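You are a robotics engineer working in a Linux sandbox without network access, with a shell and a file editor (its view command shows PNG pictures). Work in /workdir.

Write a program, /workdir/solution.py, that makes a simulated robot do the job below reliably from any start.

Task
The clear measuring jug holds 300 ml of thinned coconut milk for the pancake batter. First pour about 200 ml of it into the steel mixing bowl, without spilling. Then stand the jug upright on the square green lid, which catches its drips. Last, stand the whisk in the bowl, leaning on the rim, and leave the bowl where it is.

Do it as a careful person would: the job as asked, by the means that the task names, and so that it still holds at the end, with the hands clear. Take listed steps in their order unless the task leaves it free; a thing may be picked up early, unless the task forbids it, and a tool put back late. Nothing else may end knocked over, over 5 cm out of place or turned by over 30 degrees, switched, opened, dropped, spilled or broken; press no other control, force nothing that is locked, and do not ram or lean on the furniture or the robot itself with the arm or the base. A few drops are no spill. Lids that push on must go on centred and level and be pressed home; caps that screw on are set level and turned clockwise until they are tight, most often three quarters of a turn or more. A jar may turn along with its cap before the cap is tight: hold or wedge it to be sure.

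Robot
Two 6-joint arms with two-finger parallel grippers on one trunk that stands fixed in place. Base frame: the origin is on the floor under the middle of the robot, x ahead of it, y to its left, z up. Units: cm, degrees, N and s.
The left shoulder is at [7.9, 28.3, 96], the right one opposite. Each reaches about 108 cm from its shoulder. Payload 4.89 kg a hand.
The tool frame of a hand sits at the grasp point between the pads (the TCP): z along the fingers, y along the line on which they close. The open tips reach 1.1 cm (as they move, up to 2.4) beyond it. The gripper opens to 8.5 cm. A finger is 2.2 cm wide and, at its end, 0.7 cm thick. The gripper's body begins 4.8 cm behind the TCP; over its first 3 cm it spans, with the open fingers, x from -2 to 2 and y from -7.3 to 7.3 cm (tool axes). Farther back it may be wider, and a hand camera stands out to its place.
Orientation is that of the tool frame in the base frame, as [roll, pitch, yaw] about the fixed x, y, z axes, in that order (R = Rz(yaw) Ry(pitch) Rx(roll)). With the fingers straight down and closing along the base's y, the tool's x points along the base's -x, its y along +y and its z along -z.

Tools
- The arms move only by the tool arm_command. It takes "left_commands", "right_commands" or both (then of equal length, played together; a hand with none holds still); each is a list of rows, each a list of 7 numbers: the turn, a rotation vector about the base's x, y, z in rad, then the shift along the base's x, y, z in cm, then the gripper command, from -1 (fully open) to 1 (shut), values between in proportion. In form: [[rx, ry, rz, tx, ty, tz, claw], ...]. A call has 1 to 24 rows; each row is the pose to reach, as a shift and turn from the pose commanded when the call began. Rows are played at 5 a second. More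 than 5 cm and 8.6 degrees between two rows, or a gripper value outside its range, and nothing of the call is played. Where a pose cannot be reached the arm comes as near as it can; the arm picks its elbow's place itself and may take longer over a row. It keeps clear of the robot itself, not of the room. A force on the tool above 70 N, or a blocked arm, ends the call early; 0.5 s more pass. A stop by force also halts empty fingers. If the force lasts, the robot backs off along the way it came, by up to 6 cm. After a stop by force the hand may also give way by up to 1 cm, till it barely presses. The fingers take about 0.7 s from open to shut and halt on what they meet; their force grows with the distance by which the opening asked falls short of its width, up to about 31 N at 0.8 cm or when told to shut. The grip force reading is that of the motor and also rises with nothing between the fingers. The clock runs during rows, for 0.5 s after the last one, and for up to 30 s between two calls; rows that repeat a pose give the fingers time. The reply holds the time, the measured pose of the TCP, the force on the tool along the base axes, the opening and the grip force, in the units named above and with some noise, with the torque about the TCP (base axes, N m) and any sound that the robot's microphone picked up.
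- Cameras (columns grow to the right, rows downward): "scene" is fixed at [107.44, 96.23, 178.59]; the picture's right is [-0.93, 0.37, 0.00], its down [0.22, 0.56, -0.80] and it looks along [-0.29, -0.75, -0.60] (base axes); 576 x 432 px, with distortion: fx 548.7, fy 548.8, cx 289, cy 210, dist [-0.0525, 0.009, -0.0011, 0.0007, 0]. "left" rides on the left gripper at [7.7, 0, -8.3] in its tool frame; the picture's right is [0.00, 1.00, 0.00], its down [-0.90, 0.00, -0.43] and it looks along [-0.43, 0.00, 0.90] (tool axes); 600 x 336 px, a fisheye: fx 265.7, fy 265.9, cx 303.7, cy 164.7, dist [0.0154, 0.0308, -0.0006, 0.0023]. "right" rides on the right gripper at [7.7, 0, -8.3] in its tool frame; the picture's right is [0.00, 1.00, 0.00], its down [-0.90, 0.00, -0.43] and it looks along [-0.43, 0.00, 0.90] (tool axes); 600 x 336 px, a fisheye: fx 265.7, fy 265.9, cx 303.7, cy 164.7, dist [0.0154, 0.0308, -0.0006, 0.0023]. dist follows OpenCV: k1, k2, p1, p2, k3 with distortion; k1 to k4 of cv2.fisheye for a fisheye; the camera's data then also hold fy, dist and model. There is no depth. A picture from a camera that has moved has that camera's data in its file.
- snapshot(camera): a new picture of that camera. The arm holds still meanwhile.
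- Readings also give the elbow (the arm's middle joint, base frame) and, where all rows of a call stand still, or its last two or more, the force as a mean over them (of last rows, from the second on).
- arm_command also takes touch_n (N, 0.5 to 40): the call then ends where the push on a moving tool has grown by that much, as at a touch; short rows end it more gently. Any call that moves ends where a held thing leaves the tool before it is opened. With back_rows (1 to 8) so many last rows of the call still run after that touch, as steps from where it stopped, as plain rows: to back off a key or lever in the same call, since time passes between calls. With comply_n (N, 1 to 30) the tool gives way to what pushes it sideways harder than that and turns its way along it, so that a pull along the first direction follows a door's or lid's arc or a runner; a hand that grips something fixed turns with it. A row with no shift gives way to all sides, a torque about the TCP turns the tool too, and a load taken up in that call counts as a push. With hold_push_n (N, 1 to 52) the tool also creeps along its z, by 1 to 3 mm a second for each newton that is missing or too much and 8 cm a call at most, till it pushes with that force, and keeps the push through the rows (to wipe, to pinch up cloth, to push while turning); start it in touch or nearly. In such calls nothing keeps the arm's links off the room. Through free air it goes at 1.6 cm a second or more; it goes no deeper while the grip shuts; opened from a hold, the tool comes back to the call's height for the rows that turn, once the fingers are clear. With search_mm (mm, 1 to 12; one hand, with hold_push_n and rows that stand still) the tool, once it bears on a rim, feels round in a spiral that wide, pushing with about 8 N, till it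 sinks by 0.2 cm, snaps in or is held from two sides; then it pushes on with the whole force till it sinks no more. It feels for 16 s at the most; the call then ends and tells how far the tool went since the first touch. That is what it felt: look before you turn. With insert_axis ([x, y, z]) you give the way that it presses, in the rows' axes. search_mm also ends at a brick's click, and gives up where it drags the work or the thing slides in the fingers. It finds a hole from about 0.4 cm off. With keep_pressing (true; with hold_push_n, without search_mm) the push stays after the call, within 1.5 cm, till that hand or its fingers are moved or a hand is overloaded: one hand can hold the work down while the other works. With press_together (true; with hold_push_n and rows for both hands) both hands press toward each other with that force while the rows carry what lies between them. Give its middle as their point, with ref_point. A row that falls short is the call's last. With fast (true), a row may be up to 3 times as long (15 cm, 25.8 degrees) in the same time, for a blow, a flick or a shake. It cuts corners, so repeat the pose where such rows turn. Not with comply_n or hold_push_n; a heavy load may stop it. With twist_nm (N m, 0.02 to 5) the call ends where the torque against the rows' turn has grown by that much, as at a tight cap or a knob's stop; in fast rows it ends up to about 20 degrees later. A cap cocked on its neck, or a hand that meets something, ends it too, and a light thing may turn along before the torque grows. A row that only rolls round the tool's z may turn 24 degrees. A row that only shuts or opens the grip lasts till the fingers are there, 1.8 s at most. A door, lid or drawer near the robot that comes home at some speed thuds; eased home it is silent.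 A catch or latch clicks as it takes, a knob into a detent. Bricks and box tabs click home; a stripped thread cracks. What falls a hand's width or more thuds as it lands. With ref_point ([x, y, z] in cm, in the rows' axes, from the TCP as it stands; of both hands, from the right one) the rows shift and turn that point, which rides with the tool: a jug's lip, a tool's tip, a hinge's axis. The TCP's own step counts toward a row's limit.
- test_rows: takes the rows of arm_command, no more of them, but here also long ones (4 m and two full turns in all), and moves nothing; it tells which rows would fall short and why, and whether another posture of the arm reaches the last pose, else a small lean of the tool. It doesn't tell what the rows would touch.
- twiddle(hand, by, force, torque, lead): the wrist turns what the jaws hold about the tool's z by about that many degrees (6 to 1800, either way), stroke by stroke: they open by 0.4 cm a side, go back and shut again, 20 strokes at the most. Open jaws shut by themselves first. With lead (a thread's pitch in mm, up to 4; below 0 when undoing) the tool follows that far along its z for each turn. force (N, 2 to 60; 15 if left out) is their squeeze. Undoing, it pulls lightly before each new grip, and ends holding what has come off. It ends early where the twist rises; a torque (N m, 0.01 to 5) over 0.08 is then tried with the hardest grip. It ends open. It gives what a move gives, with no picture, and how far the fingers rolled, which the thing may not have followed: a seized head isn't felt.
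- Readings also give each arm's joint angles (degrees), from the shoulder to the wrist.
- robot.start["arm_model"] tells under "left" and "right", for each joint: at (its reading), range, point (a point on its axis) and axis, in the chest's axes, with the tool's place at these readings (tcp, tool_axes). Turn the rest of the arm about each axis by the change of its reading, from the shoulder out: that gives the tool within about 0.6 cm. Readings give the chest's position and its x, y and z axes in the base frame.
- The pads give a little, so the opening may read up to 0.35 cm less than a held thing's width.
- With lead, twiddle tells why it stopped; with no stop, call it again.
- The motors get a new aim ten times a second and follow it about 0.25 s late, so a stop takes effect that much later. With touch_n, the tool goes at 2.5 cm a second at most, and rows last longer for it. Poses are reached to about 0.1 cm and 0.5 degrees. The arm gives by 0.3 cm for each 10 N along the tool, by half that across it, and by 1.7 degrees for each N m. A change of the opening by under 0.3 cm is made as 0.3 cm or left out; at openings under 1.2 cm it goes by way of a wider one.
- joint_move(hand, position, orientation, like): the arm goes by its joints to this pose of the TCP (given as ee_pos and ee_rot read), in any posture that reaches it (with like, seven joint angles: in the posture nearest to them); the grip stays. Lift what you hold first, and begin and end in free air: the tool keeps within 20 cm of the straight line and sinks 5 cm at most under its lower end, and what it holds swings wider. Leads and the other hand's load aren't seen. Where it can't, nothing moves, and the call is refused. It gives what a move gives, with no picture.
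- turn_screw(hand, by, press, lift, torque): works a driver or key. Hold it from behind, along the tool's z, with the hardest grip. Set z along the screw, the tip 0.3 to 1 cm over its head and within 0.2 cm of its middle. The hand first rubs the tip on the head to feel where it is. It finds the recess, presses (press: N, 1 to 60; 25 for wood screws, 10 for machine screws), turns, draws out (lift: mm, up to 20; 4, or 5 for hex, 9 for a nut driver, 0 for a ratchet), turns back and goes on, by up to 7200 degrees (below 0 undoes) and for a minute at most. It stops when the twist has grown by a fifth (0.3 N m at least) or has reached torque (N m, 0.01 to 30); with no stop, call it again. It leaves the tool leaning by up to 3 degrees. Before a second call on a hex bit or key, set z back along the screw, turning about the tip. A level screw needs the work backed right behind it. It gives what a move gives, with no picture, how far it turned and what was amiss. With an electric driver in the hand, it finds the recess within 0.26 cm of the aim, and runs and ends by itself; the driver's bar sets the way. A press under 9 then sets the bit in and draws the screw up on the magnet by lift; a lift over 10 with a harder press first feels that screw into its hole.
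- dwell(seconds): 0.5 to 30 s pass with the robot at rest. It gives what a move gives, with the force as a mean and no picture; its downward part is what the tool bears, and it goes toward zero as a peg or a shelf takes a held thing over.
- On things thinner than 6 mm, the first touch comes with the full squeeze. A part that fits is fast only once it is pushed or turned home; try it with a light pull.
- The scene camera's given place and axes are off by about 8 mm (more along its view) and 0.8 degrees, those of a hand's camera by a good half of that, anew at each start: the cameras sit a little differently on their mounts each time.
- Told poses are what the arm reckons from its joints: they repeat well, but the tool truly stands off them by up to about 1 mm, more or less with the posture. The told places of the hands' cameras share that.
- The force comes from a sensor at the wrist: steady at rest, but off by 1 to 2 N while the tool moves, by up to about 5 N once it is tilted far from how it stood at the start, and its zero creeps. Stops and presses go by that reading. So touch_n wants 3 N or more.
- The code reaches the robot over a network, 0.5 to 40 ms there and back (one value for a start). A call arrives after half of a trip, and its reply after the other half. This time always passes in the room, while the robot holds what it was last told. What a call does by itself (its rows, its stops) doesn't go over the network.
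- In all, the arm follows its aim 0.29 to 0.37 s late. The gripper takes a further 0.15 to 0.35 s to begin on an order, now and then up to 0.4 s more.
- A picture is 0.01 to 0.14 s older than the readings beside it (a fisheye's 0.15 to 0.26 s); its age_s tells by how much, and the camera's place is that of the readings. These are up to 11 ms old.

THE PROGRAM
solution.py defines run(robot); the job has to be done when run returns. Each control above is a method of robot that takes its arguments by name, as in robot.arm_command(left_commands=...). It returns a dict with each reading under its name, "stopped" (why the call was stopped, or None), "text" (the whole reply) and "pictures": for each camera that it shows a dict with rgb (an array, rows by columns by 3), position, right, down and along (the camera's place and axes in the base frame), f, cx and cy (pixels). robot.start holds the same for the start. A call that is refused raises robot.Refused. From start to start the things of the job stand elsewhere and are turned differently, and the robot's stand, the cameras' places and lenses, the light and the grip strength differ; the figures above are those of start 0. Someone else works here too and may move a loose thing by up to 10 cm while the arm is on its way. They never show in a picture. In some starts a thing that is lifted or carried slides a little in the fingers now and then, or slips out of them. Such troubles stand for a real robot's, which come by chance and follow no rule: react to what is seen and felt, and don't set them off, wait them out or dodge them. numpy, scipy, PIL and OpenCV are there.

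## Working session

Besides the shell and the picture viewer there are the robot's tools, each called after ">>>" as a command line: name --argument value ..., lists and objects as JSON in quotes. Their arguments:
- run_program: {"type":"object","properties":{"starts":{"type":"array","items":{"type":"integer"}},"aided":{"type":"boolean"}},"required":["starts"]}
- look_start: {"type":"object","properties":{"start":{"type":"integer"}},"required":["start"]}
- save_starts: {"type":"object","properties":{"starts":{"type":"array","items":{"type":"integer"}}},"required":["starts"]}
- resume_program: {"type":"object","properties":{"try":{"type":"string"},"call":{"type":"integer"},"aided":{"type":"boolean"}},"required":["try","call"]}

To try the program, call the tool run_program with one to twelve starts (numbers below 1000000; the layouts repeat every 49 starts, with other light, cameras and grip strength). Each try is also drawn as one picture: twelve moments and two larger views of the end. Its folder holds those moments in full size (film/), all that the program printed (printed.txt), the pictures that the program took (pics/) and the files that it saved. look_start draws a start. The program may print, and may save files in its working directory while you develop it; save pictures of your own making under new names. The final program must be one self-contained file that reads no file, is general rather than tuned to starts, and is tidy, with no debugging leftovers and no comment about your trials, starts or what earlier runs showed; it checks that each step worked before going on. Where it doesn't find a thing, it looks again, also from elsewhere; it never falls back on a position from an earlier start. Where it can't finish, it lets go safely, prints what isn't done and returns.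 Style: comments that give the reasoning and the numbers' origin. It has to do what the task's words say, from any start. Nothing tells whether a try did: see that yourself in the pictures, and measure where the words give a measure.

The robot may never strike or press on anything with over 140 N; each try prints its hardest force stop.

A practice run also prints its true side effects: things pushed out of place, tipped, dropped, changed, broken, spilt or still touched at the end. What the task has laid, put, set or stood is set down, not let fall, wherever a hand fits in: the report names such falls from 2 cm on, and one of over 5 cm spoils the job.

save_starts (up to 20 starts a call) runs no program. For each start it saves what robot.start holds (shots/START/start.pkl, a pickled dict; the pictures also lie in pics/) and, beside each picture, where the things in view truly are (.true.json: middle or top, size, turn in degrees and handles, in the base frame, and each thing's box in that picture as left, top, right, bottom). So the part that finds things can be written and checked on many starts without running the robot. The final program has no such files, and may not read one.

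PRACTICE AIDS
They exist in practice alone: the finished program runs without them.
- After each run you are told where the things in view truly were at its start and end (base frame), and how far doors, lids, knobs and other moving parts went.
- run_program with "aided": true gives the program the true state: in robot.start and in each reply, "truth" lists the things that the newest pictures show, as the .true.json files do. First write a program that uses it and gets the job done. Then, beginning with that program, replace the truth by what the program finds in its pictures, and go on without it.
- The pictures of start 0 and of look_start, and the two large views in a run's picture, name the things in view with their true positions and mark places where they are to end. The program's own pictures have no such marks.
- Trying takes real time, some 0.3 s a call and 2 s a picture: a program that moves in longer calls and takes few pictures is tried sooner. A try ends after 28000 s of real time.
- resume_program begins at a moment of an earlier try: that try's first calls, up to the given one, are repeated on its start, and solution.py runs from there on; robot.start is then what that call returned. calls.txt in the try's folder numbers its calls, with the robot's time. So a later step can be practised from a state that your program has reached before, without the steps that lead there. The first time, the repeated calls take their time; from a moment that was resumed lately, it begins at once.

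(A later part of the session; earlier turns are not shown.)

```bash
cd /workdir; ls; ls runs; cat src/00_head.py src/10_geom.py src/20_arm.py
```

```text
dev
pics
runs
shots
solution.py
src
start0
tools
v
004_start34
005_start34
006_start34
007_start34
008_start34
009_start34
010_start34
011_start34
012_start34
013_start34
"""Pour 200 ml from the jug into the bowl, stand the jug on the green lid, stand the whisk in the bowl.

Lengths are in cm, angles in degrees, volumes in ml. A pose is a 4 x 4 matrix in the base frame.
"""
import itertools

import cv2
import numpy as np
from scipy.optimize import least_squares
from scipy.spatial.transform import Rotation

COUNTER = 80.0
JUG_HEIGHT, JUG_RIM, JUG_LIP, JUG_REACH = 12.5, 6.45, 8.5, 9.3
BOWL_HEIGHT, BOWL_RIM = 11.4, 11.4
LID_FLOOR, LID_HALF = 0.7, 5.35
UP = np.array([0.0, 0.0, 1.0])


class Trouble(Exception):
    """A step did not work, and the message says how."""


# ---------------------------------------------------------------- geometry

def pose(position, rotation):
    result = np.eye(4)
    result[:3, :3], result[:3, 3] = rotation, position
    return result


def shift(x, y, z):
    return pose([x, y, z], np.eye(3))


def turn(axis, degrees):
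    c, s = np.cos(np.radians(degrees)), np.sin(np.radians(degrees))
    i, j = {"x": (1, 2), "y": (2, 0), "z": (0, 1)}[axis]
    result = np.eye(4)
    result[i, i], result[i, j], result[j, i], result[j, j] = c, -s, s, c
    return result


def nudge(six):
    """The small motion made of a shift (cm) and a rotation vector (degrees)."""
    return pose(six[:3], Rotation.from_rotvec(six[3:], degrees=True).as_matrix())


def standing(place, heading, height=0.0):
    """The pose of a thing that is upright at this place, this high over the counter."""
    return shift(place[0], place[1], COUNTER + height) @ turn("z", heading)


def apply(frame, points):
    return np.asarray(points) @ frame[:3, :3].T + frame[:3, 3]


def unit(vectors):
    return vectors / np.maximum(np.linalg.norm(vectors, axis=-1, keepdims=True), 1e-9)


def wrap(degrees):
    return (degrees + 180) % 360 - 180


def heading_of(frame):
    return np.degrees(np.arctan2(frame[1, 0], frame[0, 0]))


def tilt_of(frame):
    return np.degrees(np.arccos(np.clip(frame[2, 2], -1, 1)))


def apart(a, b):
    """The level distance between two poses."""
    return np.linalg.norm(a[:2, 3] - b[:2, 3])


def turn_between(a, b):
    return Rotation.from_matrix(b[:3, :3] @ a[:3, :3].T).as_rotvec()


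def blend(a, b, share):
    rotation = Rotation.from_rotvec(turn_between(a, b) * share).as_matrix() @ a[:3, :3]
    return pose(a[:3, 3] + (b[:3, 3] - a[:3, 3]) * share, rotation)


def distance_to_segment(points, a, b):
    share = np.sum((points - a) * (b - a), -1) / np.sum((b - a) ** 2, -1)
    return np.linalg.norm(points - a - np.clip(share, 0, 1)[..., None] * (b - a), axis=-1)


def paced(keys, cm, degrees):
    """Rows from the first key pose through the others, at most so far apart, easing in and out."""
    lengths = [max(np.linalg.norm(b[:3, 3] - a[:3, 3]) / cm,
                   np.degrees(np.linalg.norm(turn_between(a, b))) / degrees, 1e-6)
               for a, b in zip(keys, keys[1:])]
    marks = np.r_[0, np.cumsum(lengths)]
    steps = np.ones(int(np.ceil(marks[-1])) + 1)
    steps[[0, -1]] = 0.5
    rows = []
    for mark in np.cumsum(steps) / steps.sum() * marks[-1]:
        i = min(np.searchsorted(marks, mark) - 1, len(lengths) - 1)
        rows.append(blend(keys[i], keys[i + 1], (mark - marks[i]) / lengths[i]))
    return rows


# ---------------------------------------------------------------- the arms

class Kinematics:
    """Closed-form kinematics of one arm in the posture it starts in: elbow up, wrist not flipped."""

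    # Distances between the joint axes of robot.start["arm_model"]: upper arm, forearm, the wrist's
    # offset from the arm's plane, first to last wrist joint, and from there to the TCP.
    UPPER, FORE, OFFSET, WRIST, HAND = 42.5, 39.2, 13.4, 10.0, 24.2
    # Balls (x, y, z, radius) round the half-open gripper in its own frame: pads, knuckles, body, camera.
    GRIPPER = np.array([[0, 2.6, -0.5, 1.4], [0, -2.6, -0.5, 1.4], [0, 4.2, -6.5, 2.8], [0, -4.2, -6.5, 2.8],
                        [0, 0, -11, 4.5], [0, 0, -17, 4.5], [7.7, 0, -9.5, 3.0]])

    def __init__(self, model, chest):
        self.base = np.add(model["point"][0], chest)
        self.mirror = np.sign(model["axis"][0][2])
        self.limits = np.delete(model["range"], 2, axis=0)  # the third of the seven readings is a dummy

    def plane(self, azimuth):
        ahead = np.stack([np.cos(azimuth), np.sin(azimuth), 0 * azimuth], -1)
        return ahead, np.cross(UP, ahead)

    def forward(self, joints):
        q = np.radians(joints)
        ahead, side = self.plane(self.mirror * q[0])
        upper, fore, link = (ahead * np.sin(a) + UP * np.cos(a)
                             for a in (q[1], q[1] + q[2], q[1] + q[2] - q[3] + np.pi / 2))
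        z = self.mirror * np.cos(q[4]) * side + np.sin(q[4]) * np.cross(side, link)
        x = -link * np.cos(q[5]) - np.cross(z, link) * np.sin(self.mirror * q[5])
        position = (self.base + self.UPPER * upper + self.FORE * fore + self.mirror * self.OFFSET * side
                    + self.WRIST * link + self.HAND * z)
        return pose(position, np.column_stack([x, np.cross(z, x), z]))

    def inverse(self, tools):
        """For tool poses: the joint angles, the reach left over, and the elbow and wrist points."""
        x, z = tools[..., :3, 0], tools[..., :3, 2]
        wrist = tools[..., :3, 3] - self.HAND * z - self.base
        radius = np.maximum(np.hypot(wrist[..., 0], wrist[..., 1]), self.OFFSET)
        azimuth = np.arctan2(wrist[..., 1], wrist[..., 0]) - self.mirror * np.arcsin(self.OFFSET / radius)
        ahead, side = self.plane(azimuth)
        link = unit(np.cross(z, side))
        knee = wrist - self.WRIST * link
        out, high = np.sum(knee * ahead, -1), knee[..., 2]
        span = np.hypot(out, high)
        bend = np.arccos(np.clip((span ** 2 - self.UPPER ** 2 - self.FORE ** 2) / (2 * self.UPPER * self.FORE), -1, 1))
        lean = np.arctan2(out, high) - np.arctan2(self.FORE * np.sin(bend), self.UPPER + self.FORE * np.cos(bend))
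        pitch = lean + bend + np.pi / 2 - np.arctan2(np.sum(link * ahead, -1), link[..., 2])
        swing = np.arccos(np.clip(self.mirror * np.sum(z * side, -1), -1, 1))
        roll = self.mirror * np.arctan2(np.sum(np.cross(x, link) * z, -1), -np.sum(link * x, -1))
        joints = np.degrees(np.stack([self.mirror * azimuth, lean, bend, pitch, swing, roll], -1))
        middle = self.limits[3].mean()
        joints[..., 3] = wrap(joints[..., 3] - middle) + middle
        elbow = self.UPPER * (ahead * np.sin(lean)[..., None] + UP * np.cos(lean)[..., None])
        forearm_end = knee - self.mirror * self.OFFSET * side
        points = np.stack([elbow, forearm_end, knee, wrist], -2) + self.base
        return joints, self.UPPER + self.FORE - span, points

    def room(self, tools, obstacles=()):
        """How easily the arm takes these poses: the least of its margins, in cm; below 0 it doesn't.

        Obstacles are upright cylinders (x, y, radius, height). Three degrees of a joint count as 1 cm.
        """
        tools = np.asarray(tools)
        joints, reach, points = self.inverse(tools)
        to_limit = np.minimum(joints - self.limits[:, 0], self.limits[:, 1] - joints).min(-1)
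        to_singular = 90 - np.abs(joints[..., 4] - 90)
        centres = np.einsum("...ij,kj->...ki", tools[..., :3, :3], self.GRIPPER[:, :3]) + tools[..., None, :3, 3]
        to_forearm = distance_to_segment(centres, points[..., :1, :], points[..., 1:2, :]) - self.GRIPPER[:, 3] - 6
        centres = np.concatenate([centres, points[..., 1:, :]], -2)
        radii = np.r_[self.GRIPPER[:, 3], 7, 7, 7]  # the wrist's housings with their caps
        above = centres[..., 2] - COUNTER
        margins = [reach - 0.6, (to_limit - 3) / 3, (to_singular - 20) / 3, to_forearm.min(-1),
                   (above - radii)[..., 2:].min(-1)]  # only the pads may come down to the counter
        for x, y, radius, height in obstacles:
            beside = np.hypot(centres[..., 0] - x, centres[..., 1] - y) - radius
            gap = np.hypot(np.maximum(beside, 0), np.maximum(above - height, 0)) - radii
            margins.append(3 * gap.min(-1))  # a third as much room to a thing is as good
        return np.min(margins, axis=0)

    def room_along(self, tools, obstacles=()):
        """The same for a whole path, on which the last joint must not leap across its dead zone."""
        tools = np.asarray(tools)
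        roll = self.inverse(tools)[0][..., 5]
        leaps = (np.abs(np.diff(roll, axis=-1)) > 150).any(-1)
        return np.where(leaps, -99.0, self.room(tools, obstacles).min(-1))


class Arm:
    """One arm: keeps track of the pose last commanded, since rows are given relative to that."""

    def __init__(self, robot, side):
        self.robot, self.side = robot, side
        self.model = Kinematics(robot.start["arm_model"][side], robot.start["chest position"])
        self.reply = robot.start
        self.aim = self.measured
        self.claw = -1.0

    def reading(self, name):
        return self.reply[f"{self.side}_{name}"]

    @property
    def measured(self):
        return pose(self.reading("ee_pos"), Rotation.from_euler("xyz", self.reading("ee_rot"), degrees=True).as_matrix())

    @property
    def joints(self):
        return self.model.inverse(self.aim)[0]

    def play(self, poses, **options):
        """Play rows. Returns whether a touch that was asked for ended them; other stops are trouble."""
        for first in range(0, len(poses), 24):
            part = poses[first:first + 24]
            rows = [np.r_[turn_between(self.aim, p), p[:3, 3] - self.aim[:3, 3], self.claw].tolist() for p in part]
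            self.reply = self.robot.arm_command(**{self.side + "_commands": rows}, **options)
            self.aim = part[-1]
            fell_short = "out of reach" in self.reply["text"]
            if self.reply["stopped"] or fell_short:
                self.aim = self.measured
                if "touch_n" in options and not fell_short:
                    return True
                raise Trouble(f"the {self.side} arm stopped: {self.reply['stopped'] or 'out of reach'}")
        return False

    def move(self, *keys, cm=4.5, degrees=8.0, **options):
        return self.play(paced([self.aim, *keys], cm, degrees), **options)

    def rest(self, seconds=0.5):
        self.reply = self.robot.dwell(seconds=seconds)

    def open_to(self, width):
        self.claw = float(np.clip(1 - 2 * width / 8.5, -1, 1))
        self.play([self.aim] * 3)

    def route(self, goal, obstacles):
        """Key poses for the empty hand to a goal, or None. Going by the joints keeps within their limits."""
        start, end = self.joints, self.model.inverse(goal)[0]
        drawn_in = np.r_[(start[0] + end[0]) / 2, 0, 88, 88, 90, (start[5] + end[5]) / 2]
        for stations in ([start, end], [start, drawn_in, end]):
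            keys = [self.model.forward(a + (b - a) * share)
                    for a, b in zip(stations, stations[1:]) for share in np.linspace(0, 1, 25)[1:]]
            ends = self.model.room([self.aim, goal], obstacles).min()
            lowest = min(self.aim[2, 3], goal[2, 3], COUNTER + 18) - 1
            if self.model.room(keys, obstacles).min() >= min(ends, 0) and min(k[2, 3] for k in keys) >= lowest:
                return keys
        return None

    def travel(self, goal, obstacles):
        keys = self.route(goal, obstacles)
        if keys is None:
            raise Trouble(f"the {self.side} arm has no free way")
        self.move(*keys)
```

```bash
cd /workdir; cat dev/cam.py; cat tools/reach.py; cat tools/mont.py; cat tools/tab.py; cat dev/e8.py
```

```text
import numpy as np, cv2
def project(pic,P):
    d=np.asarray(P,float)-pic['position']
    x,y,z=d@pic['right'],d@pic['down'],d@pic['along']; k=pic['dist']
    if pic['model']=='fisheye':
        r=np.hypot(x,y)+1e-9; t=np.arctan2(r,z); t2=t*t
        s=t*(1+t2*(k[0]+t2*(k[1]+t2*(k[2]+t2*k[3]))))/r; u,v=x*s,y*s
    else:
        x,y=x/z,y/z; r2=x*x+y*y; s=1+r2*(k[0]+r2*(k[1]+r2*k[4]))
        u=x*s+2*k[2]*x*y+k[3]*(r2+2*x*x); v=y*s+k[2]*(r2+2*y*y)+2*k[3]*x*y
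    return np.stack([pic['cx']+pic['f']*u,pic['cy']+pic['fy']*v],-1)
def warp(pic,P,img=None):
    uv=project(pic,P).astype(np.float32)
    return cv2.remap(pic['rgb'] if img is None else img,uv[...,0],uv[...,1],cv2.INTER_CUBIC)
def plane(o,a,b,ra,rb,res):
    A,B=np.meshgrid(np.arange(ra[0],ra[1],res),np.arange(rb[1],rb[0],-res))
    return np.asarray(o)+A[...,None]*np.asarray(a)+B[...,None]*np.asarray(b)
def grid(im,ra,rb,res):
    im=im.copy(); o=im.copy()
    for a in range(int(np.ceil(ra[0])),int(ra[1])+1):
        x=int(round((a-ra[0])/res)); cv2.line(o,(x,0),(x,im.shape[0]),(255,0,0) if a%5==0 else (255,255,0),1)
        cv2.putText(im,str(a),(x-6,12),0,.35,(255,0,0),1)
    for b in range(int(np.ceil(rb[0])),int(rb[1])+1):
        y=int(round((rb[1]-b)/res)); cv2.line(o,(0,y),(im.shape[1],y),(255,0,0) if b%5==0 else (255,255,0),1)
        cv2.putText(im,str(b),(0,y+4),0,.35,(255,0,0),1)
    return cv2.addWeighted(im,.75,o,.25,0)
import sys,json,pickle
src=''.join(open(f'/workdir/src/{f}').read() for f in ('00_head.py','10_geom.py','20_arm.py')); exec(src)
def rim_grip(angle,side,lean):
    return turn('z',angle)@shift(6.0,0,11)@turn('y',6.5)@turn('z',90*side)@turn('y',180+lean)@shift(0,0,-.5)
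def tipped(place,heading,tilt):
    h=np.interp(tilt,[0,30,48],[26.5,20.8,16.6])
    return standing(place,heading,h)@shift(-4,0,0)@turn('y',tilt)@shift(-JUG_LIP,0,-JUG_HEIGHT)
d=pickle.load(open('shots/0/start.pkl','rb'))
K={s:Kinematics(d['arm_model'][s],d['chest position']) for s in('left','right')}
for s in K:
    T=pose(d[s+'_ee_pos'],Rotation.from_euler('xyz',d[s+'_ee_rot'],degrees=True).as_matrix()); q=K[s].inverse(T)[0]; print(q.round(1),np.abs(K[s].forward(q)-T).max())
for st in range(49):
    th={}
    for c in ('scene','left','right'):
        for t in json.load(open(f'shots/{st}/pics/000_{c}.true.json'))['things']: th.setdefault(t['name'],t)
    j=th['measuring jug']; J=standing(j['centre'],j['yaw']+180)@shift(.35,0,0); B=th['steel mixing bowl']['centre']; L=th['green tub lid']['centre']
    ob=[(B[0],B[1],11.5,11.5)]
    o=f'{st:2d} yaw {j["yaw"]:5.0f} '
    for s in K:
        k=K[s]; best=[-99]*4
        pours=np.array([[tipped(B,h,t) for t in (35,48,60,72)] for h in range(-180,180,15)])
        places=np.array([[standing(L,h,z) for z in (0.7,8)] for h in range(-180,180,15)])
        for a,side,lean in itertools.product((157,-157),(1,-1),(0,15,30,40)):
            G=rim_grip(a,side,lean)
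            pk=k.room_along([J@G@shift(0,0,-6),J@G,shift(0,0,8)@J@G],ob)
            po=k.room_along(pours@G,ob).max(); pl=k.room_along(places@G,ob).max()
            best=np.maximum(best,[po,min(po,pl),min(pk,po),min(pk,po,pl)])
        o+=f'| {s} pour {best[0]:5.1f} +lid {best[1]:5.1f} pick+pour {best[2]:5.1f} all {best[3]:5.1f} '
    print(o)
import sys,cv2,numpy as np
out=sys.argv[1]; cols=int(sys.argv[2]); sc=float(sys.argv[3]); fs=sys.argv[4:]
ims=[cv2.imread(f) for f in fs]
h=max(i.shape[0] for i in ims); w=max(i.shape[1] for i in ims)
ims=[cv2.resize(cv2.copyMakeBorder(i,0,h-i.shape[0],0,w-i.shape[1],0),None,fx=sc,fy=sc,interpolation=cv2.INTER_CUBIC if sc>1 else cv2.INTER_AREA) for i in ims]
ims=[cv2.putText(i,f.split('/')[-1][:-4],(5,18),0,0.6,(0,0,255),2) for i,f in zip(ims,fs)]
while len(ims)%cols: ims.append(np.zeros_like(ims[0]))
cv2.imwrite(out,np.vstack([np.hstack(ims[r:r+cols]) for r in range(0,len(ims),cols)]),[cv2.IMWRITE_JPEG_QUALITY,90])
import json,pickle,numpy as np
for s in range(49):
    th={}
    for c in ('scene','left','right'):
        for t in json.load(open(f'shots/{s}/pics/000_{c}.true.json'))['things']:
            th.setdefault(t['name'],t)
    d=pickle.load(open(f'shots/{s}/start.pkl','rb'))
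    o=f'{s:2d} '
    for n,t in th.items():
        if 'centre' in t: o+=f"{n.split()[-1]} {t['centre']} {t['size']} y{t['yaw']} | "
    print(o, d['chest position'], d['pictures']['scene']['position'])
def jugpose(rep):
    jug=truth(rep)['measuring jug']; az=jug['yaw']+180; s=hdg(az)
    return np.array(jug['centre'])*[1,1,0]+[0,0,80]+.35*s,az,s,jug
def rimpose(J,ang,lean,z,flip,taper=4.5):
    e=hdg(ang); t=np.cross(UP,e); w=unit(UP+np.tan(np.radians(taper))*e)
    zt=-w*np.cos(np.radians(lean))+t*np.sin(np.radians(lean))
    x=(t*np.cos(np.radians(lean))+w*np.sin(np.radians(lean)))*flip
    return J+e*(6.0+(z-11.)*.08)+UP*z-.5*zt,frame(zt,x)
def run(robot):
    a=Arm(robot,'right')
    travel(a,[58,-10,112],pitched(90,90)); a.snap()
    for c in (.93,1):
      for rel,lean,z in ((157,0,11),(-157,0,11),(157,0,10.3),(157,-20,11),(-157,-20,11),(155,-30,11),(-155,-30,11),('h',60,9.0),('h',70,9.0)):
        J,az,s,jug=jugpose(a.last); n=np.cross(UP,s)
        if rel=='h':
            H=J-(7.75 if lean==60 else 7.6)*s+UP*z; R=pitched(az,lean)@rot(UP,180); cc=1 if c==1 else .72
        else:
            H,R=rimpose(J,az+rel,lean,z,-1); cc=c
        a.claw=.4; travel(a,H-R[:,2]*8,R); a.go(H,R,step=1.5); a.snap(); a.grip(cc,4);  J2,az2,_,j2=jugpose(a.last)
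        a.go(H+[0,0,4],step=1); j3=jugpose(a.last)[3]; a.last=robot.dwell(seconds=2); j4=jugpose(a.last)[3]
        print(c,rel,lean,z,'push',np.round((J2-J),1)[:2],az2-az,'tilt',j2['tilt'],j3['tilt'],j4['tilt'],'w',a.last['right_gripper_width'],a.last['right_grip_force'],end=' ')
        if j4['tilt']<12:
            a.go(H+[-10,-8,12],step=2.5)
            a.go(a.p,rot(n,42)@R,deg=4); a.last=robot.dwell(seconds=3); j5=jugpose(a.last)[3]; a.snap()
            a.go(a.p,R,deg=4); a.go(H+[0,0,8],step=2.5); a.go(H+[0,0,4],step=1.5); j6=jugpose(a.last)[3]
            print('| at 42:',j5['tilt'],'back',j6['tilt'],np.round(np.array(j6['centre'])-j4['centre'],1),end='')
        print()
        a.go(H,step=1); a.grip(.4,3)
        a.go(a.p-R[:,2]*8,R,step=2)
```

```bash
cd /workdir; cat dev/lib.py; python tools/tab.py | cut -c1-420 | head -12; cat shots/0/pics/000_scene.true.json | head -80
```

```text
import numpy as np, cv2, pickle
from scipy.spatial.transform import Rotation as Rot
UP=np.array([0,0,1.])
def unit(v): v=np.asarray(v,float); return v/np.linalg.norm(v)
def hdg(a): a=np.radians(a); return np.array([np.cos(a),np.sin(a),0])
def rot(ax,deg): return Rot.from_rotvec(unit(ax)*np.radians(deg)).as_matrix()
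def frame(z,x):
    z=unit(z); x=unit(np.asarray(x,float)-z*np.dot(x,z)); return np.column_stack([x,np.cross(z,x),z])
def pitched(az,p):
    """tool pointing along heading az, p degrees below the horizon, camera on top"""
    s=hdg(az); c,n=np.cos(np.radians(p)),np.sin(np.radians(p))
    return frame(s*c-UP*n, s*n+UP*c)
class Arm:
    def __init__(s,robot,side):
        s.r=robot; s.side=side; s.last=robot.start; s.claw=-1.; s.sync(); s.log=[]
    def meas(s):
        return np.array(s.last[s.side+'_ee_pos'],float),Rot.from_euler('xyz',s.last[s.side+'_ee_rot'],degrees=True).as_matrix()
    def sync(s): s.p,s.R=s.meas()
    def play(s,poses,**kw):
        for i in range(0,len(poses),24):
            ch=poses[i:i+24]
            rows=[[*map(float,Rot.from_matrix(R@s.R.T).as_rotvec()),*map(float,p-s.p),float(s.claw)] for p,R in ch]
            s.last=s.r.arm_command(**{s.side+'_commands':rows},**kw)
            if s.last['stopped']:
                print('STOP',s.last['stopped']); s.sync(); return False
            s.p,s.R=ch[-1]
            if np.linalg.norm(s.meas()[0]-s.p)>1.0:
                print('SHORT',s.p,s.last['text']); s.sync(); return False
        return True
    def go(s,p,R=None,step=4.,deg=7.,**kw):
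        p=np.asarray(p,float); R=s.R if R is None else R
        rv=Rot.from_matrix(R@s.R.T).as_rotvec()
        n=int(max(1,np.ceil(np.linalg.norm(p-s.p)/step),np.ceil(np.degrees(np.linalg.norm(rv))/deg)))
        return s.play([(s.p+(p-s.p)*t,Rot.from_rotvec(rv*t).as_matrix()@s.R) for t in np.arange(1,n+1)/n],**kw)
    def grip(s,c,n=2):
        s.claw=c; return s.play([(s.p,s.R)]*n)
    def look(s,eye,at,down):
        z=unit(np.asarray(at,float)-eye); d=unit(np.asarray(down,float)-z*np.dot(down,z))
        Rc=np.column_stack([np.cross(d,z),d,z]); Ct=np.array([[0,1,0],[-.903,0,-.429],[-.429,0,.903]]).T
        R=Rot.from_matrix(Rc@Ct.T).as_matrix(); return np.asarray(eye)-R@[7.7,0,-8.3],R
    def snap(s,cam=None):
        cam=cam or s.side; r=s.r.snapshot(camera=cam); s.shot=r; return r['pictures'][cam]
    def weigh(s,t=2.,tag=''):
        r=s.r.dwell(seconds=t); s.last=r
        f=r.get(s.side+'_mean force'); print(tag,'t',r['time'],'F',f,'T',r[s.side+'_ft_torque'],'w',r[s.side+'_gripper_width'],r[s.side+'_grip_force'],r[s.side+'_ee_pos'],r[s.side+'_ee_rot'],[k for k in r if 'sound' in k or 'heard' in k])
        return np.array(f)
def truth(rep):
    t=rep['truth']; t=t['things'] if isinstance(t,dict) else t
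    return {x['name']:x for x in t}
def ik(side,p,R):
    m=1 if side=='right' else -1; base=np.array([6,-42*m,96.]); z=R[:,2]
    W=p-24.2*z-base; h=np.hypot(W[0],W[1]); az=np.arctan2(W[1],W[0])-m*np.arcsin(13.4/h)
    u=np.array([np.cos(az),np.sin(az),0]); n=np.cross(UP,u); d5=unit(np.cross(z,n)); P=W-10*d5
    a,b=P@u,P[2]; d=np.hypot(a,b); c=(d*d-42.5**2-39.2**2)/(2*42.5*39.2)
    q3=np.arccos(np.clip(c,-1,1)); q1=np.arctan2(a,b)-np.arctan2(39.2*np.sin(q3),42.5+39.2*np.cos(q3))
    q4=np.degrees(q1+q3-np.arctan2(d5@u,d5[2]))+90; q4=(q4+76)%360-76
    q6=m*np.arctan2(np.cross(-d5,R[:,0])@z,-d5@R[:,0])
    return np.round([*np.degrees([m*az,q1,0,q3]),q4,np.degrees(np.arccos(m*z@n)),np.degrees(q6)],1),round(d,1),np.round(P+base,1)
def fk_rot(side,q):
    m=1 if side=='right' else -1; u=hdg(m*q[0]); n=np.cross(UP,u); th=np.radians(q[1]+q[3]-q[4]+90)
    d5=u*np.sin(th)+UP*np.cos(th); z=m*np.cos(np.radians(q[5]))*n+np.sin(np.radians(q[5]))*np.cross(n,d5)
    return frame(z,rot(z,m*q[6])@-d5)
def travel(a,p,R,step=4.,deg=7.):
    q0=ik(a.side,a.p,a.R)[0]; q1=ik(a.side,np.asarray(p,float),R)[0]; p=np.asarray(p,float)
    n=int(np.ceil(max(np.linalg.norm(p-a.p)/step,1)))
    while True:
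        ps=[(a.p+(p-a.p)*t,fk_rot(a.side,q0+(q1-q0)*t)) for t in np.arange(1,n+1)/n]; ps[-1]=(p,R)
        Rs=[a.R]+[x[1] for x in ps]
        if max(np.degrees(Rot.from_matrix(A@B.T).magnitude()) for A,B in zip(Rs,Rs[1:]))<deg: break
        n+=1
    return a.play(ps)
 0 jug [87.0, -11.2, 86.3] [17.9, 13.2, 12.6] y40.0 | bowl [93.0, 20.5, 85.7] [23.0, 22.6, 11.5] y114.0 | lid [55.8, -13.3, 80.5] [10.7, 10.7, 1.1] y-90.0 | whisk [57.8, 12.6, 82.7] [28.9, 5.6, 5.3] y-87.0 |  [0.01, 0.0, 95.99] [107.44  96.23 178.59]
 1 jug [89.8, -4.1, 86.3] [17.9, 13.2, 12.6] y-168.0 | bowl [98.8, 23.8, 85.7] [23.0, 22.6, 11.5] y177.0 | lid [70.4, -29.1, 80.5] [10.7, 10.7, 1.1] y134.0 | whisk [58.8, 8.1, 82.7] [28.9, 5.6, 5.3] y67.0 |  [-0.01, 0.0, 96.02] [ 71.38  76.08 146.09]
 2 jug [83.6, -21.9, 86.3] [17.9, 13.2, 12.6] y93.0 | bowl [87.0, 21.3, 85.7] [23.0, 22.6, 11.5] y155.0 | lid [59.2, -29.9, 80.5] [10.7, 10.7, 1.1] y14.0 | whisk [58.3, 9.7, 82.7] [28.9, 5.6, 5.3] y70.0 |  [0.0, 0.02, 96.02] [108.46  95.98 170.35]
 3 jug [86.3, -10.1, 86.3] [17.9, 13.2, 12.6] y-177.0 | bowl [93.2, 25.1, 85.7] [23.0, 22.6, 11.5] y139.0 | lid [66.0, -4.9, 80.5] [10.7, 10.7, 1.1] y-95.0 | whisk [61.5, 17.6, 82.7] [28.9, 5.6, 5.3] y75.0 |  [0.02, -0.01, 96.0] [102.39  65.52 158.61]
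 4 jug [87.1, 2.5, 86.3] [17.9, 13.2, 12.6] y-160.0 | bowl [86.2, 37.3, 85.7] [23.0, 22.6, 11.5] y-119.0 | lid [58.2, -23.2, 80.5] [10.7, 10.7, 1.1] y-14.0 | whisk [58.2, 17.9, 82.7] [28.9, 5.6, 5.3] y68.0 |  [0.02, -0.01, 95.98] [103.12  67.09 177.71]
 5 jug [94.1, -5.6, 86.3] [17.9, 13.2, 12.6] y90.0 | bowl [87.5, 19.5, 85.7] [23.0, 22.6, 11.5] y-82.0 | lid [76.4, -33.2, 80.5] [10.7, 10.7, 1.1] y88.0 | whisk [68.2, -10.2, 82.7] [28.9, 5.6, 5.3] y33.0 |  [-0.01, 0.0, 96.0] [ 84.7  -64.02 164.74]
 6 jug [95.0, 21.0, 86.3] [17.9, 13.2, 12.6] y-3.0 | bowl [83.0, 48.3, 85.7] [23.0, 22.6, 11.5] y-70.0 | lid [62.5, -30.7, 80.5] [10.7, 10.7, 1.1] y-16.0 | whisk [61.8, 3.9, 82.7] [28.9, 5.6, 5.3] y127.0 |  [0.01, 0.01, 95.98] [ 75.68  90.42 171.92]
 7 jug [94.3, 6.1, 86.3] [17.9, 13.2, 12.6] y-178.0 | bowl [91.5, 39.5, 85.7] [23.0, 22.6, 11.5] y47.0 | lid [64.1, -35.6, 80.5] [10.7, 10.7, 1.1] y100.0 | whisk [58.9, 12.2, 82.7] [28.9, 5.6, 5.3] y-61.0 |  [-0.01, 0.02, 96.01] [ 90.28  71.53 177.11]
 8 jug [86.3, -13.8, 86.3] [17.9, 13.2, 12.6] y100.0 | bowl [95.7, 42.4, 85.7] [23.0, 22.6, 11.5] y-157.0 | lid [63.9, -37.7, 80.5] [10.7, 10.7, 1.1] y83.0 | whisk [65.3, -6.7, 82.7] [28.9, 5.6, 5.3] y-57.0 |  [0.0, -0.0, 96.0] [ 81.95 -58.96 182.08]
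 9 jug [83.8, 3.1, 86.3] [17.9, 13.2, 12.6] y-87.0 | bowl [89.2, 36.9, 85.7] [23.0, 22.6, 11.5] y-123.0 | lid [56.1, -25.0, 80.5] [10.7, 10.7, 1.1] y-91.0 | whisk [54.1, 16.1, 82.7] [28.9, 5.6, 5.3] y108.0 |  [0.0, -0.01, 95.99] [105.12  60.02 180.77]
10 jug [79.8, -16.0, 86.3] [17.9, 13.2, 12.6] y-85.0 | bowl [77.6, 27.6, 85.7] [23.0, 22.6, 11.5] y113.0 | lid [62.7, -25.7, 80.5] [10.7, 10.7, 1.1] y80.0 | whisk [55.8, 6.8, 82.7] [28.9, 5.6, 5.3] y87.0 |  [-0.01, -0.01, 96.01] [ 97.71  93.34 181.63]
11 jug [85.9, -21.2, 86.3] [17.9, 13.2, 12.6] y-108.0 | bowl [94.6, 14.3, 85.7] [23.0, 22.6, 11.5] y-176.0 | lid [65.5, -26.7, 80.5] [10.7, 10.7, 1.1] y46.0 | whisk [67.0, 8.7, 82.7] [28.9, 5.6, 5.3] y76.0 |  [0.01, 0.0, 96.01] [ 84.45  73.53 197.61]
{"time_s": 0.0, "things": [{"name": "measuring jug", "centre": [87.0, -11.2, 86.3], "size": [17.9, 13.2, 12.6], "yaw": 40.0, "tilt": 0, "foot_top_z": [80.0, 92.6], "handles": [[93.3, -5.9, 88.5]], "box": [193, 206, 247, 272]}, {"name": "steel mixing bowl", "centre": [93.0, 20.5, 85.7], "size": [23.0, 22.6, 11.5], "yaw": 114.0, "tilt": 0, "foot_top_z": [80.0, 91.5], "box": [176, 285, 287, 381]}, {"name": "green tub lid", "centre": [55.8, -13.3, 80.5], "size": [10.7, 10.7, 1.1], "yaw": -90.0, "tilt": 0, "foot_top_z": [80.0, 81.1], "box": [305, 214, 348, 244]}, {"name": "whisk", "centre": [57.8, 12.6, 82.7], "size": [28.9, 5.6, 5.3], "yaw": -87.0, "tilt": 0, "foot_top_z": [80.0, 85.3], "handles": [[57.2, 20.6, 81.4]], "box": [330, 248, 394, 331]}, {"name": "mixing bowl", "top": [93.0, 20.5, 80.4], "size": [7.8, 7.8], "yaw": 114.0}]}
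```

View /workdir/start0/pics/000_scene.png

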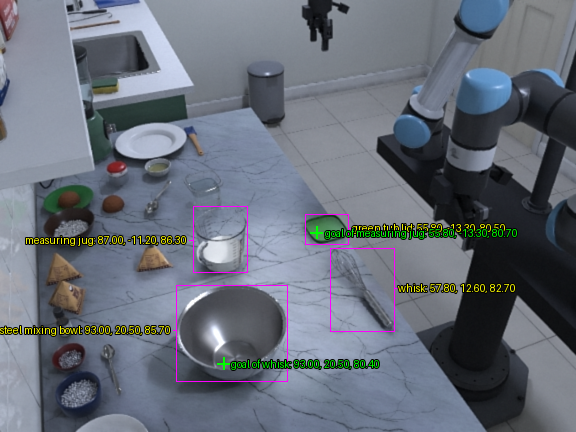

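```bash
cd /workdir; python tools/mont.py v/m1.jpg 4 0.8 $(for s in 1 5 6 8 13 15 22 30 31 36 43 46; do echo shots/$s/pics/000_scene.png; done); python tools/tab.py | sed 's/\[17.9, 13.2, 12.6\]//; s/\[23.0, 22.6, 11.5\]//; s/\[10.7, 10.7, 1.1\]//; s/\[28.9, 5.6, 5.3\]//; s/, 8[0-9]\.[0-9]\]/]/g' | cut -c1-150
```

```text
 0 jug [87.0, -11.2]  y40.0 | bowl [93.0, 20.5]  y114.0 | lid [55.8, -13.3]  y-90.0 | whisk [57.8, 12.6]  y-87.0 |  [0.01, 0.0, 95.99] [107.44  96.23 
 1 jug [89.8, -4.1]  y-168.0 | bowl [98.8, 23.8]  y177.0 | lid [70.4, -29.1]  y134.0 | whisk [58.8, 8.1]  y67.0 |  [-0.01, 0.0, 96.02] [ 71.38  76.08 
 2 jug [83.6, -21.9]  y93.0 | bowl [87.0, 21.3]  y155.0 | lid [59.2, -29.9]  y14.0 | whisk [58.3, 9.7]  y70.0 |  [0.0, 0.02, 96.02] [108.46  95.98 170
 3 jug [86.3, -10.1]  y-177.0 | bowl [93.2, 25.1]  y139.0 | lid [66.0, -4.9]  y-95.0 | whisk [61.5, 17.6]  y75.0 |  [0.02, -0.01, 96.0] [102.39  65.52
 4 jug [87.1, 2.5]  y-160.0 | bowl [86.2, 37.3]  y-119.0 | lid [58.2, -23.2]  y-14.0 | whisk [58.2, 17.9]  y68.0 |  [0.02, -0.01, 95.98] [103.12  67.0
 5 jug [94.1, -5.6]  y90.0 | bowl [87.5, 19.5]  y-82.0 | lid [76.4, -33.2]  y88.0 | whisk [68.2, -10.2]  y33.0 |  [-0.01, 0.0, 96.0] [ 84.7  -64.02 16
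 6 jug [95.0, 21.0]  y-3.0 | bowl [83.0, 48.3]  y-70.0 | lid [62.5, -30.7]  y-16.0 | whisk [61.8, 3.9]  y127.0 |  [0.01, 0.01, 95.98] [ 75.68  90.42 1
 7 jug [94.3, 6.1]  y-178.0 | bowl [91.5, 39.5]  y47.0 | lid [64.1, -35.6]  y100.0 | whisk [58.9, 12.2]  y-61.0 |  [-0.01, 0.02, 96.01] [ 90.28  71.53
 8 jug [86.3, -13.8]  y100.0 | bowl [95.7, 42.4]  y-157.0 | lid [63.9, -37.7]  y83.0 | whisk [65.3, -6.7]  y-57.0 |  [0.0, -0.0, 96.0] [ 81.95 -58.96 
 9 jug [83.8, 3.1]  y-87.0 | bowl [89.2, 36.9]  y-123.0 | lid [56.1, -25.0]  y-91.0 | whisk [54.1, 16.1]  y108.0 |  [0.0, -0.01, 95.99] [105.12  60.02
10 jug [79.8, -16.0]  y-85.0 | bowl [77.6, 27.6]  y113.0 | lid [62.7, -25.7]  y80.0 | whisk [55.8, 6.8]  y87.0 |  [-0.01, -0.01, 96.01] [ 97.71  93.34
11 jug [85.9, -21.2]  y-108.0 | bowl [94.6, 14.3]  y-176.0 | lid [65.5, -26.7]  y46.0 | whisk [67.0, 8.7]  y76.0 |  [0.01, 0.0, 96.01] [ 84.45  73.53 
12 jug [88.4, -9.4]  y78.0 | bowl [84.2, 41.0]  y65.0 | lid [70.1, -41.3]  y-118.0 | whisk [59.3, 12.3]  y-98.0 |  [-0.0, 0.0, 96.01] [ 90.81  58.67 1
13 jug [83.7, -16.5]  y-13.0 | bowl [85.2, 8.9]  y4.0 | lid [64.6, -27.4]  y135.0 | whisk [60.5, 10.7]  y64.0 |  [0.01, -0.0, 95.99] [ 86.8   56.15 15
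14 jug [91.2, -18.5]  y53.0 | bowl [84.9, 38.2]  y129.0 | lid [63.9, -25.3]  y151.0 | whisk [80.1, 12.2]  y22.0 |  [-0.0, -0.0, 96.0] [112.34  67.96 1
15 jug [96.1, 6.9]  y-3.0 | bowl [89.3, 38.1]  y-139.0 | lid [62.4, -24.6]  y-89.0 | whisk [66.8, -2.0]  y10.0 |  [0.0, 0.01, 95.99] [118.16  65.9  16
16 jug [83.9, -2.3]  y-100.0 | bowl [88.6, 35.3]  y-47.0 | lid [57.4, -39.3]  y-94.0 | whisk [60.1, 1.1]  y-24.0 |  [0.01, 0.01, 95.99] [114.46  81.09
17 jug [83.4, -13.6]  y80.0 | bowl [78.4, 19.1]  y-27.0 | lid [63.0, -34.1]  y17.0 | whisk [57.1, -9.2]  y-33.0 |  [0.02, -0.02, 96.01] [104.03  49.07
18 jug [73.8, -8.2]  y92.0 | bowl [91.2, 20.8]  y-123.0 | lid [62.6, -39.4]  y35.0 | whisk [51.9, 0.8]  y-90.0 |  [-0.01, 0.02, 95.99] [ 94.54  62.37 
19 jug [81.5, -0.2]  y-178.0 | bowl [91.6, 22.8]  y-164.0 | lid [62.7, -30.2]  y-49.0 | whisk [65.8, 11.7]  y98.0 |  [-0.01, 0.02, 95.99] [ 88.05 -78.
20 jug [85.0, -13.3]  y158.0 | bowl [88.4, 43.7]  y114.0 | lid [60.2, -25.9]  y-153.0 | whisk [62.6, 18.3]  y-73.0 |  [-0.0, -0.0, 96.01] [113.55 -72.
21 jug [84.1, -20.5]  y59.0 | bowl [97.0, 20.7]  y-152.0 | lid [64.0, -40.5]  y-142.0 | whisk [56.7, 4.7]  y-104.0 |  [-0.01, -0.01, 96.0] [105.29 -85
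22 jug [90.8, -6.1]  y-15.0 | bowl [96.2, 34.3]  y-73.0 | lid [67.3, -20.7]  y-60.0 | whisk [68.4, 12.1]  y111.0 |  [-0.01, -0.0, 96.01] [ 60.58  89.4
23 jug [97.1, 3.6]  y132.0 | bowl [95.0, 36.7]  y-162.0 | lid [67.6, -29.5]  y-5.0 | whisk [60.2, 14.0]  y102.0 |  [-0.01, 0.0, 95.99] [105.98  69.6  
24 jug [83.3, 0.2]  y113.0 | bowl [93.4, 40.2]  y175.0 | lid [64.4, -31.9]  y-48.0 | whisk [56.7, 5.6]  y46.0 |  [0.0, 0.0, 95.97] [107.68  58.93 172.
25 jug [83.0, -4.4]  y-176.0 | bowl [84.1, 31.4]  y-50.0 | lid [71.2, -24.9]  y29.0 | whisk [59.6, -1.1]  y-74.0 |  [-0.0, -0.01, 95.99] [ 96.55 -60.3
26 jug [82.0, -2.9]  y-52.0 | bowl [80.1, 43.3]  y109.0 | lid [62.5, -31.8]  y80.0 | whisk [52.4, 4.0]  y-89.0 |  [-0.01, 0.0, 96.01] [103.74  69.29 1
27 jug [92.0, -16.5]  y-155.0 | bowl [100.4, 24.6]  y28.0 | lid [66.6, -30.2]  y-70.0 | whisk [67.9, 7.5]  y64.0 |  [0.01, 0.01, 95.99] [113.8  -77.42
28 jug [82.2, -14.4]  y107.0 | bowl [77.9, 33.1]  y105.0 | lid [57.3, -29.8]  y175.0 | whisk [56.3, 2.4]  y78.0 |  [0.01, 0.02, 96.01] [109.61 -20.06 
29 jug [88.2, -9.1]  y69.0 | bowl [89.9, 41.1]  y98.0 | lid [64.9, -20.4]  y-41.0 | whisk [66.5, 20.6]  y102.0 |  [-0.0, -0.01, 96.0] [ 87.41 -40.33 1
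30 jug [81.2, -20.6]  y-41.0 | bowl [91.3, 40.7]  y116.0 | lid [62.1, -40.1]  y9.0 | whisk [58.7, 11.2]  y-118.0 |  [-0.01, 0.02, 95.99] [111.29  84.3
31 jug [99.7, 0.8]  y-14.0 | bowl [90.7, 31.2]  y83.0 | lid [58.7, -21.2]  y-147.0 | whisk [72.7, 1.9]  y134.0 |  [0.0, 0.0, 95.99] [ 92.   102.64 188
32 jug [89.1, -16.8]  y107.0 | bowl [94.5, 39.4]  y-141.0 | lid [67.7, -26.3]  y-145.0 | whisk [57.6, 3.5]  y72.0 |  [-0.0, 0.0, 96.01] [ 87.33  68.96
33 jug [80.6, -11.2]  y155.0 | bowl [80.4, 17.8]  y-90.0 | lid [58.1, -38.6]  y-111.0 | whisk [61.9, -7.4]  y94.0 |  [-0.02, -0.01, 96.01] [ 39.7  -60
34 jug [76.5, -5.4]  y-176.0 | bowl [75.5, 20.0]  y-82.0 | lid [61.4, -33.0]  y52.0 | whisk [54.7, 7.6]  y-95.0 |  [-0.0, 0.0, 96.0] [108.89 -40.95 16
35 jug [97.7, 4.5]  y-13.0 | bowl [100.8, 30.4]  y112.0 | lid [71.6, -12.1]  y-152.0 | whisk [72.4, 21.3]  y-99.0 |  [0.01, -0.01, 96.0] [ 90.94  69.6
36 jug [92.8, -25.1]  y-128.0 | bowl [89.1, 14.4]  y-85.0 | lid [67.4, -41.1]  y-96.0 | whisk [64.3, -7.0]  y97.0 |  [-0.01, 0.0, 96.0] [ 93.39  59.58
37 jug [77.0, -3.9]  y-169.0 | bowl [93.2, 42.7]  y-156.0 | lid [57.8, -10.7]  y2.0 | whisk [65.2, 14.1]  y-172.0 |  [-0.0, -0.01, 96.0] [ 61.87 -44.2
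38 jug [91.3, -4.9]  y-6.0 | bowl [96.6, 20.3]  y-24.0 | lid [63.2, -38.1]  y-7.0 | whisk [74.7, -6.1]  y91.0 |  [0.02, 0.0, 96.0] [ 50.9   71.92 152.
39 jug [83.5, -2.0]  y-139.0 | bowl [90.2, 26.2]  y-44.0 | lid [74.1, -25.2]  y-94.0 | whisk [61.3, 4.7]  y104.0 |  [-0.0, -0.0, 96.01] [ 94.49  63.46
40 jug [88.0, 1.9]  y6.0 | bowl [89.7, 25.0]  y-82.0 | lid [74.7, -17.4]  y-87.0 | whisk [65.8, 4.1]  y-66.0 |  [-0.01, 0.01, 95.99] [ 85.   -39.02 17
41 jug [81.5, 11.3]  y-80.0 | bowl [88.1, 44.9]  y-102.0 | lid [57.6, -42.7]  y80.0 | whisk [61.5, 11.6]  y89.0 |  [0.01, -0.01, 96.0] [ 93.23 -64.5  
42 jug [80.1, -5.5]  y-83.0 | bowl [91.0, 21.9]  y-167.0 | lid [66.7, -26.6]  y64.0 | whisk [59.9, 0.8]  y58.0 |  [-0.02, -0.01, 96.01] [ 81.9  -65.42
43 jug [103.4, 1.3]  y-168.0 | bowl [104.1, 32.8]  y-94.0 | lid [73.7, -31.3]  y-101.0 | whisk [63.9, 26.5]  y83.0 |  [0.0, 0.01, 96.01] [120.26  43.2
44 jug [81.4, -13.8]  y158.0 | bowl [79.2, 27.5]  y177.0 | lid [59.7, -33.8]  y135.0 | whisk [55.7, 19.2]  y-96.0 |  [-0.01, -0.0, 95.99] [ 98.72 -55.
45 jug [84.3, -12.4]  y-169.0 | bowl [90.6, 26.1]  y67.0 | lid [58.6, -31.8]  y-137.0 | whisk [59.7, 9.6]  y55.0 |  [-0.01, -0.0, 96.02] [ 66.96  79.3
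46 jug [81.5, -15.2]  y-85.0 | bowl [81.6, 21.3]  y-80.0 | lid [65.2, -47.9]  y-89.0 | whisk [55.7, 0.2]  y53.0 |  [0.01, -0.01, 96.0] [ 88.03  66.14 
47 jug [85.7, -11.3]  y-106.0 | bowl [90.9, 32.3]  y138.0 | lid [63.9, -43.8]  y-134.0 | whisk [66.1, 14.5]  y-77.0 |  [0.01, -0.01, 95.99] [ 67.51  6
48 jug [76.7, -0.8]  y-138.0 | bowl [87.7, 35.4]  y-66.0 | lid [52.5, -36.6]  y164.0 | whisk [53.6, 19.4]  y118.0 |  [-0.0, -0.01, 96.0] [ 96.61 -54.7
```

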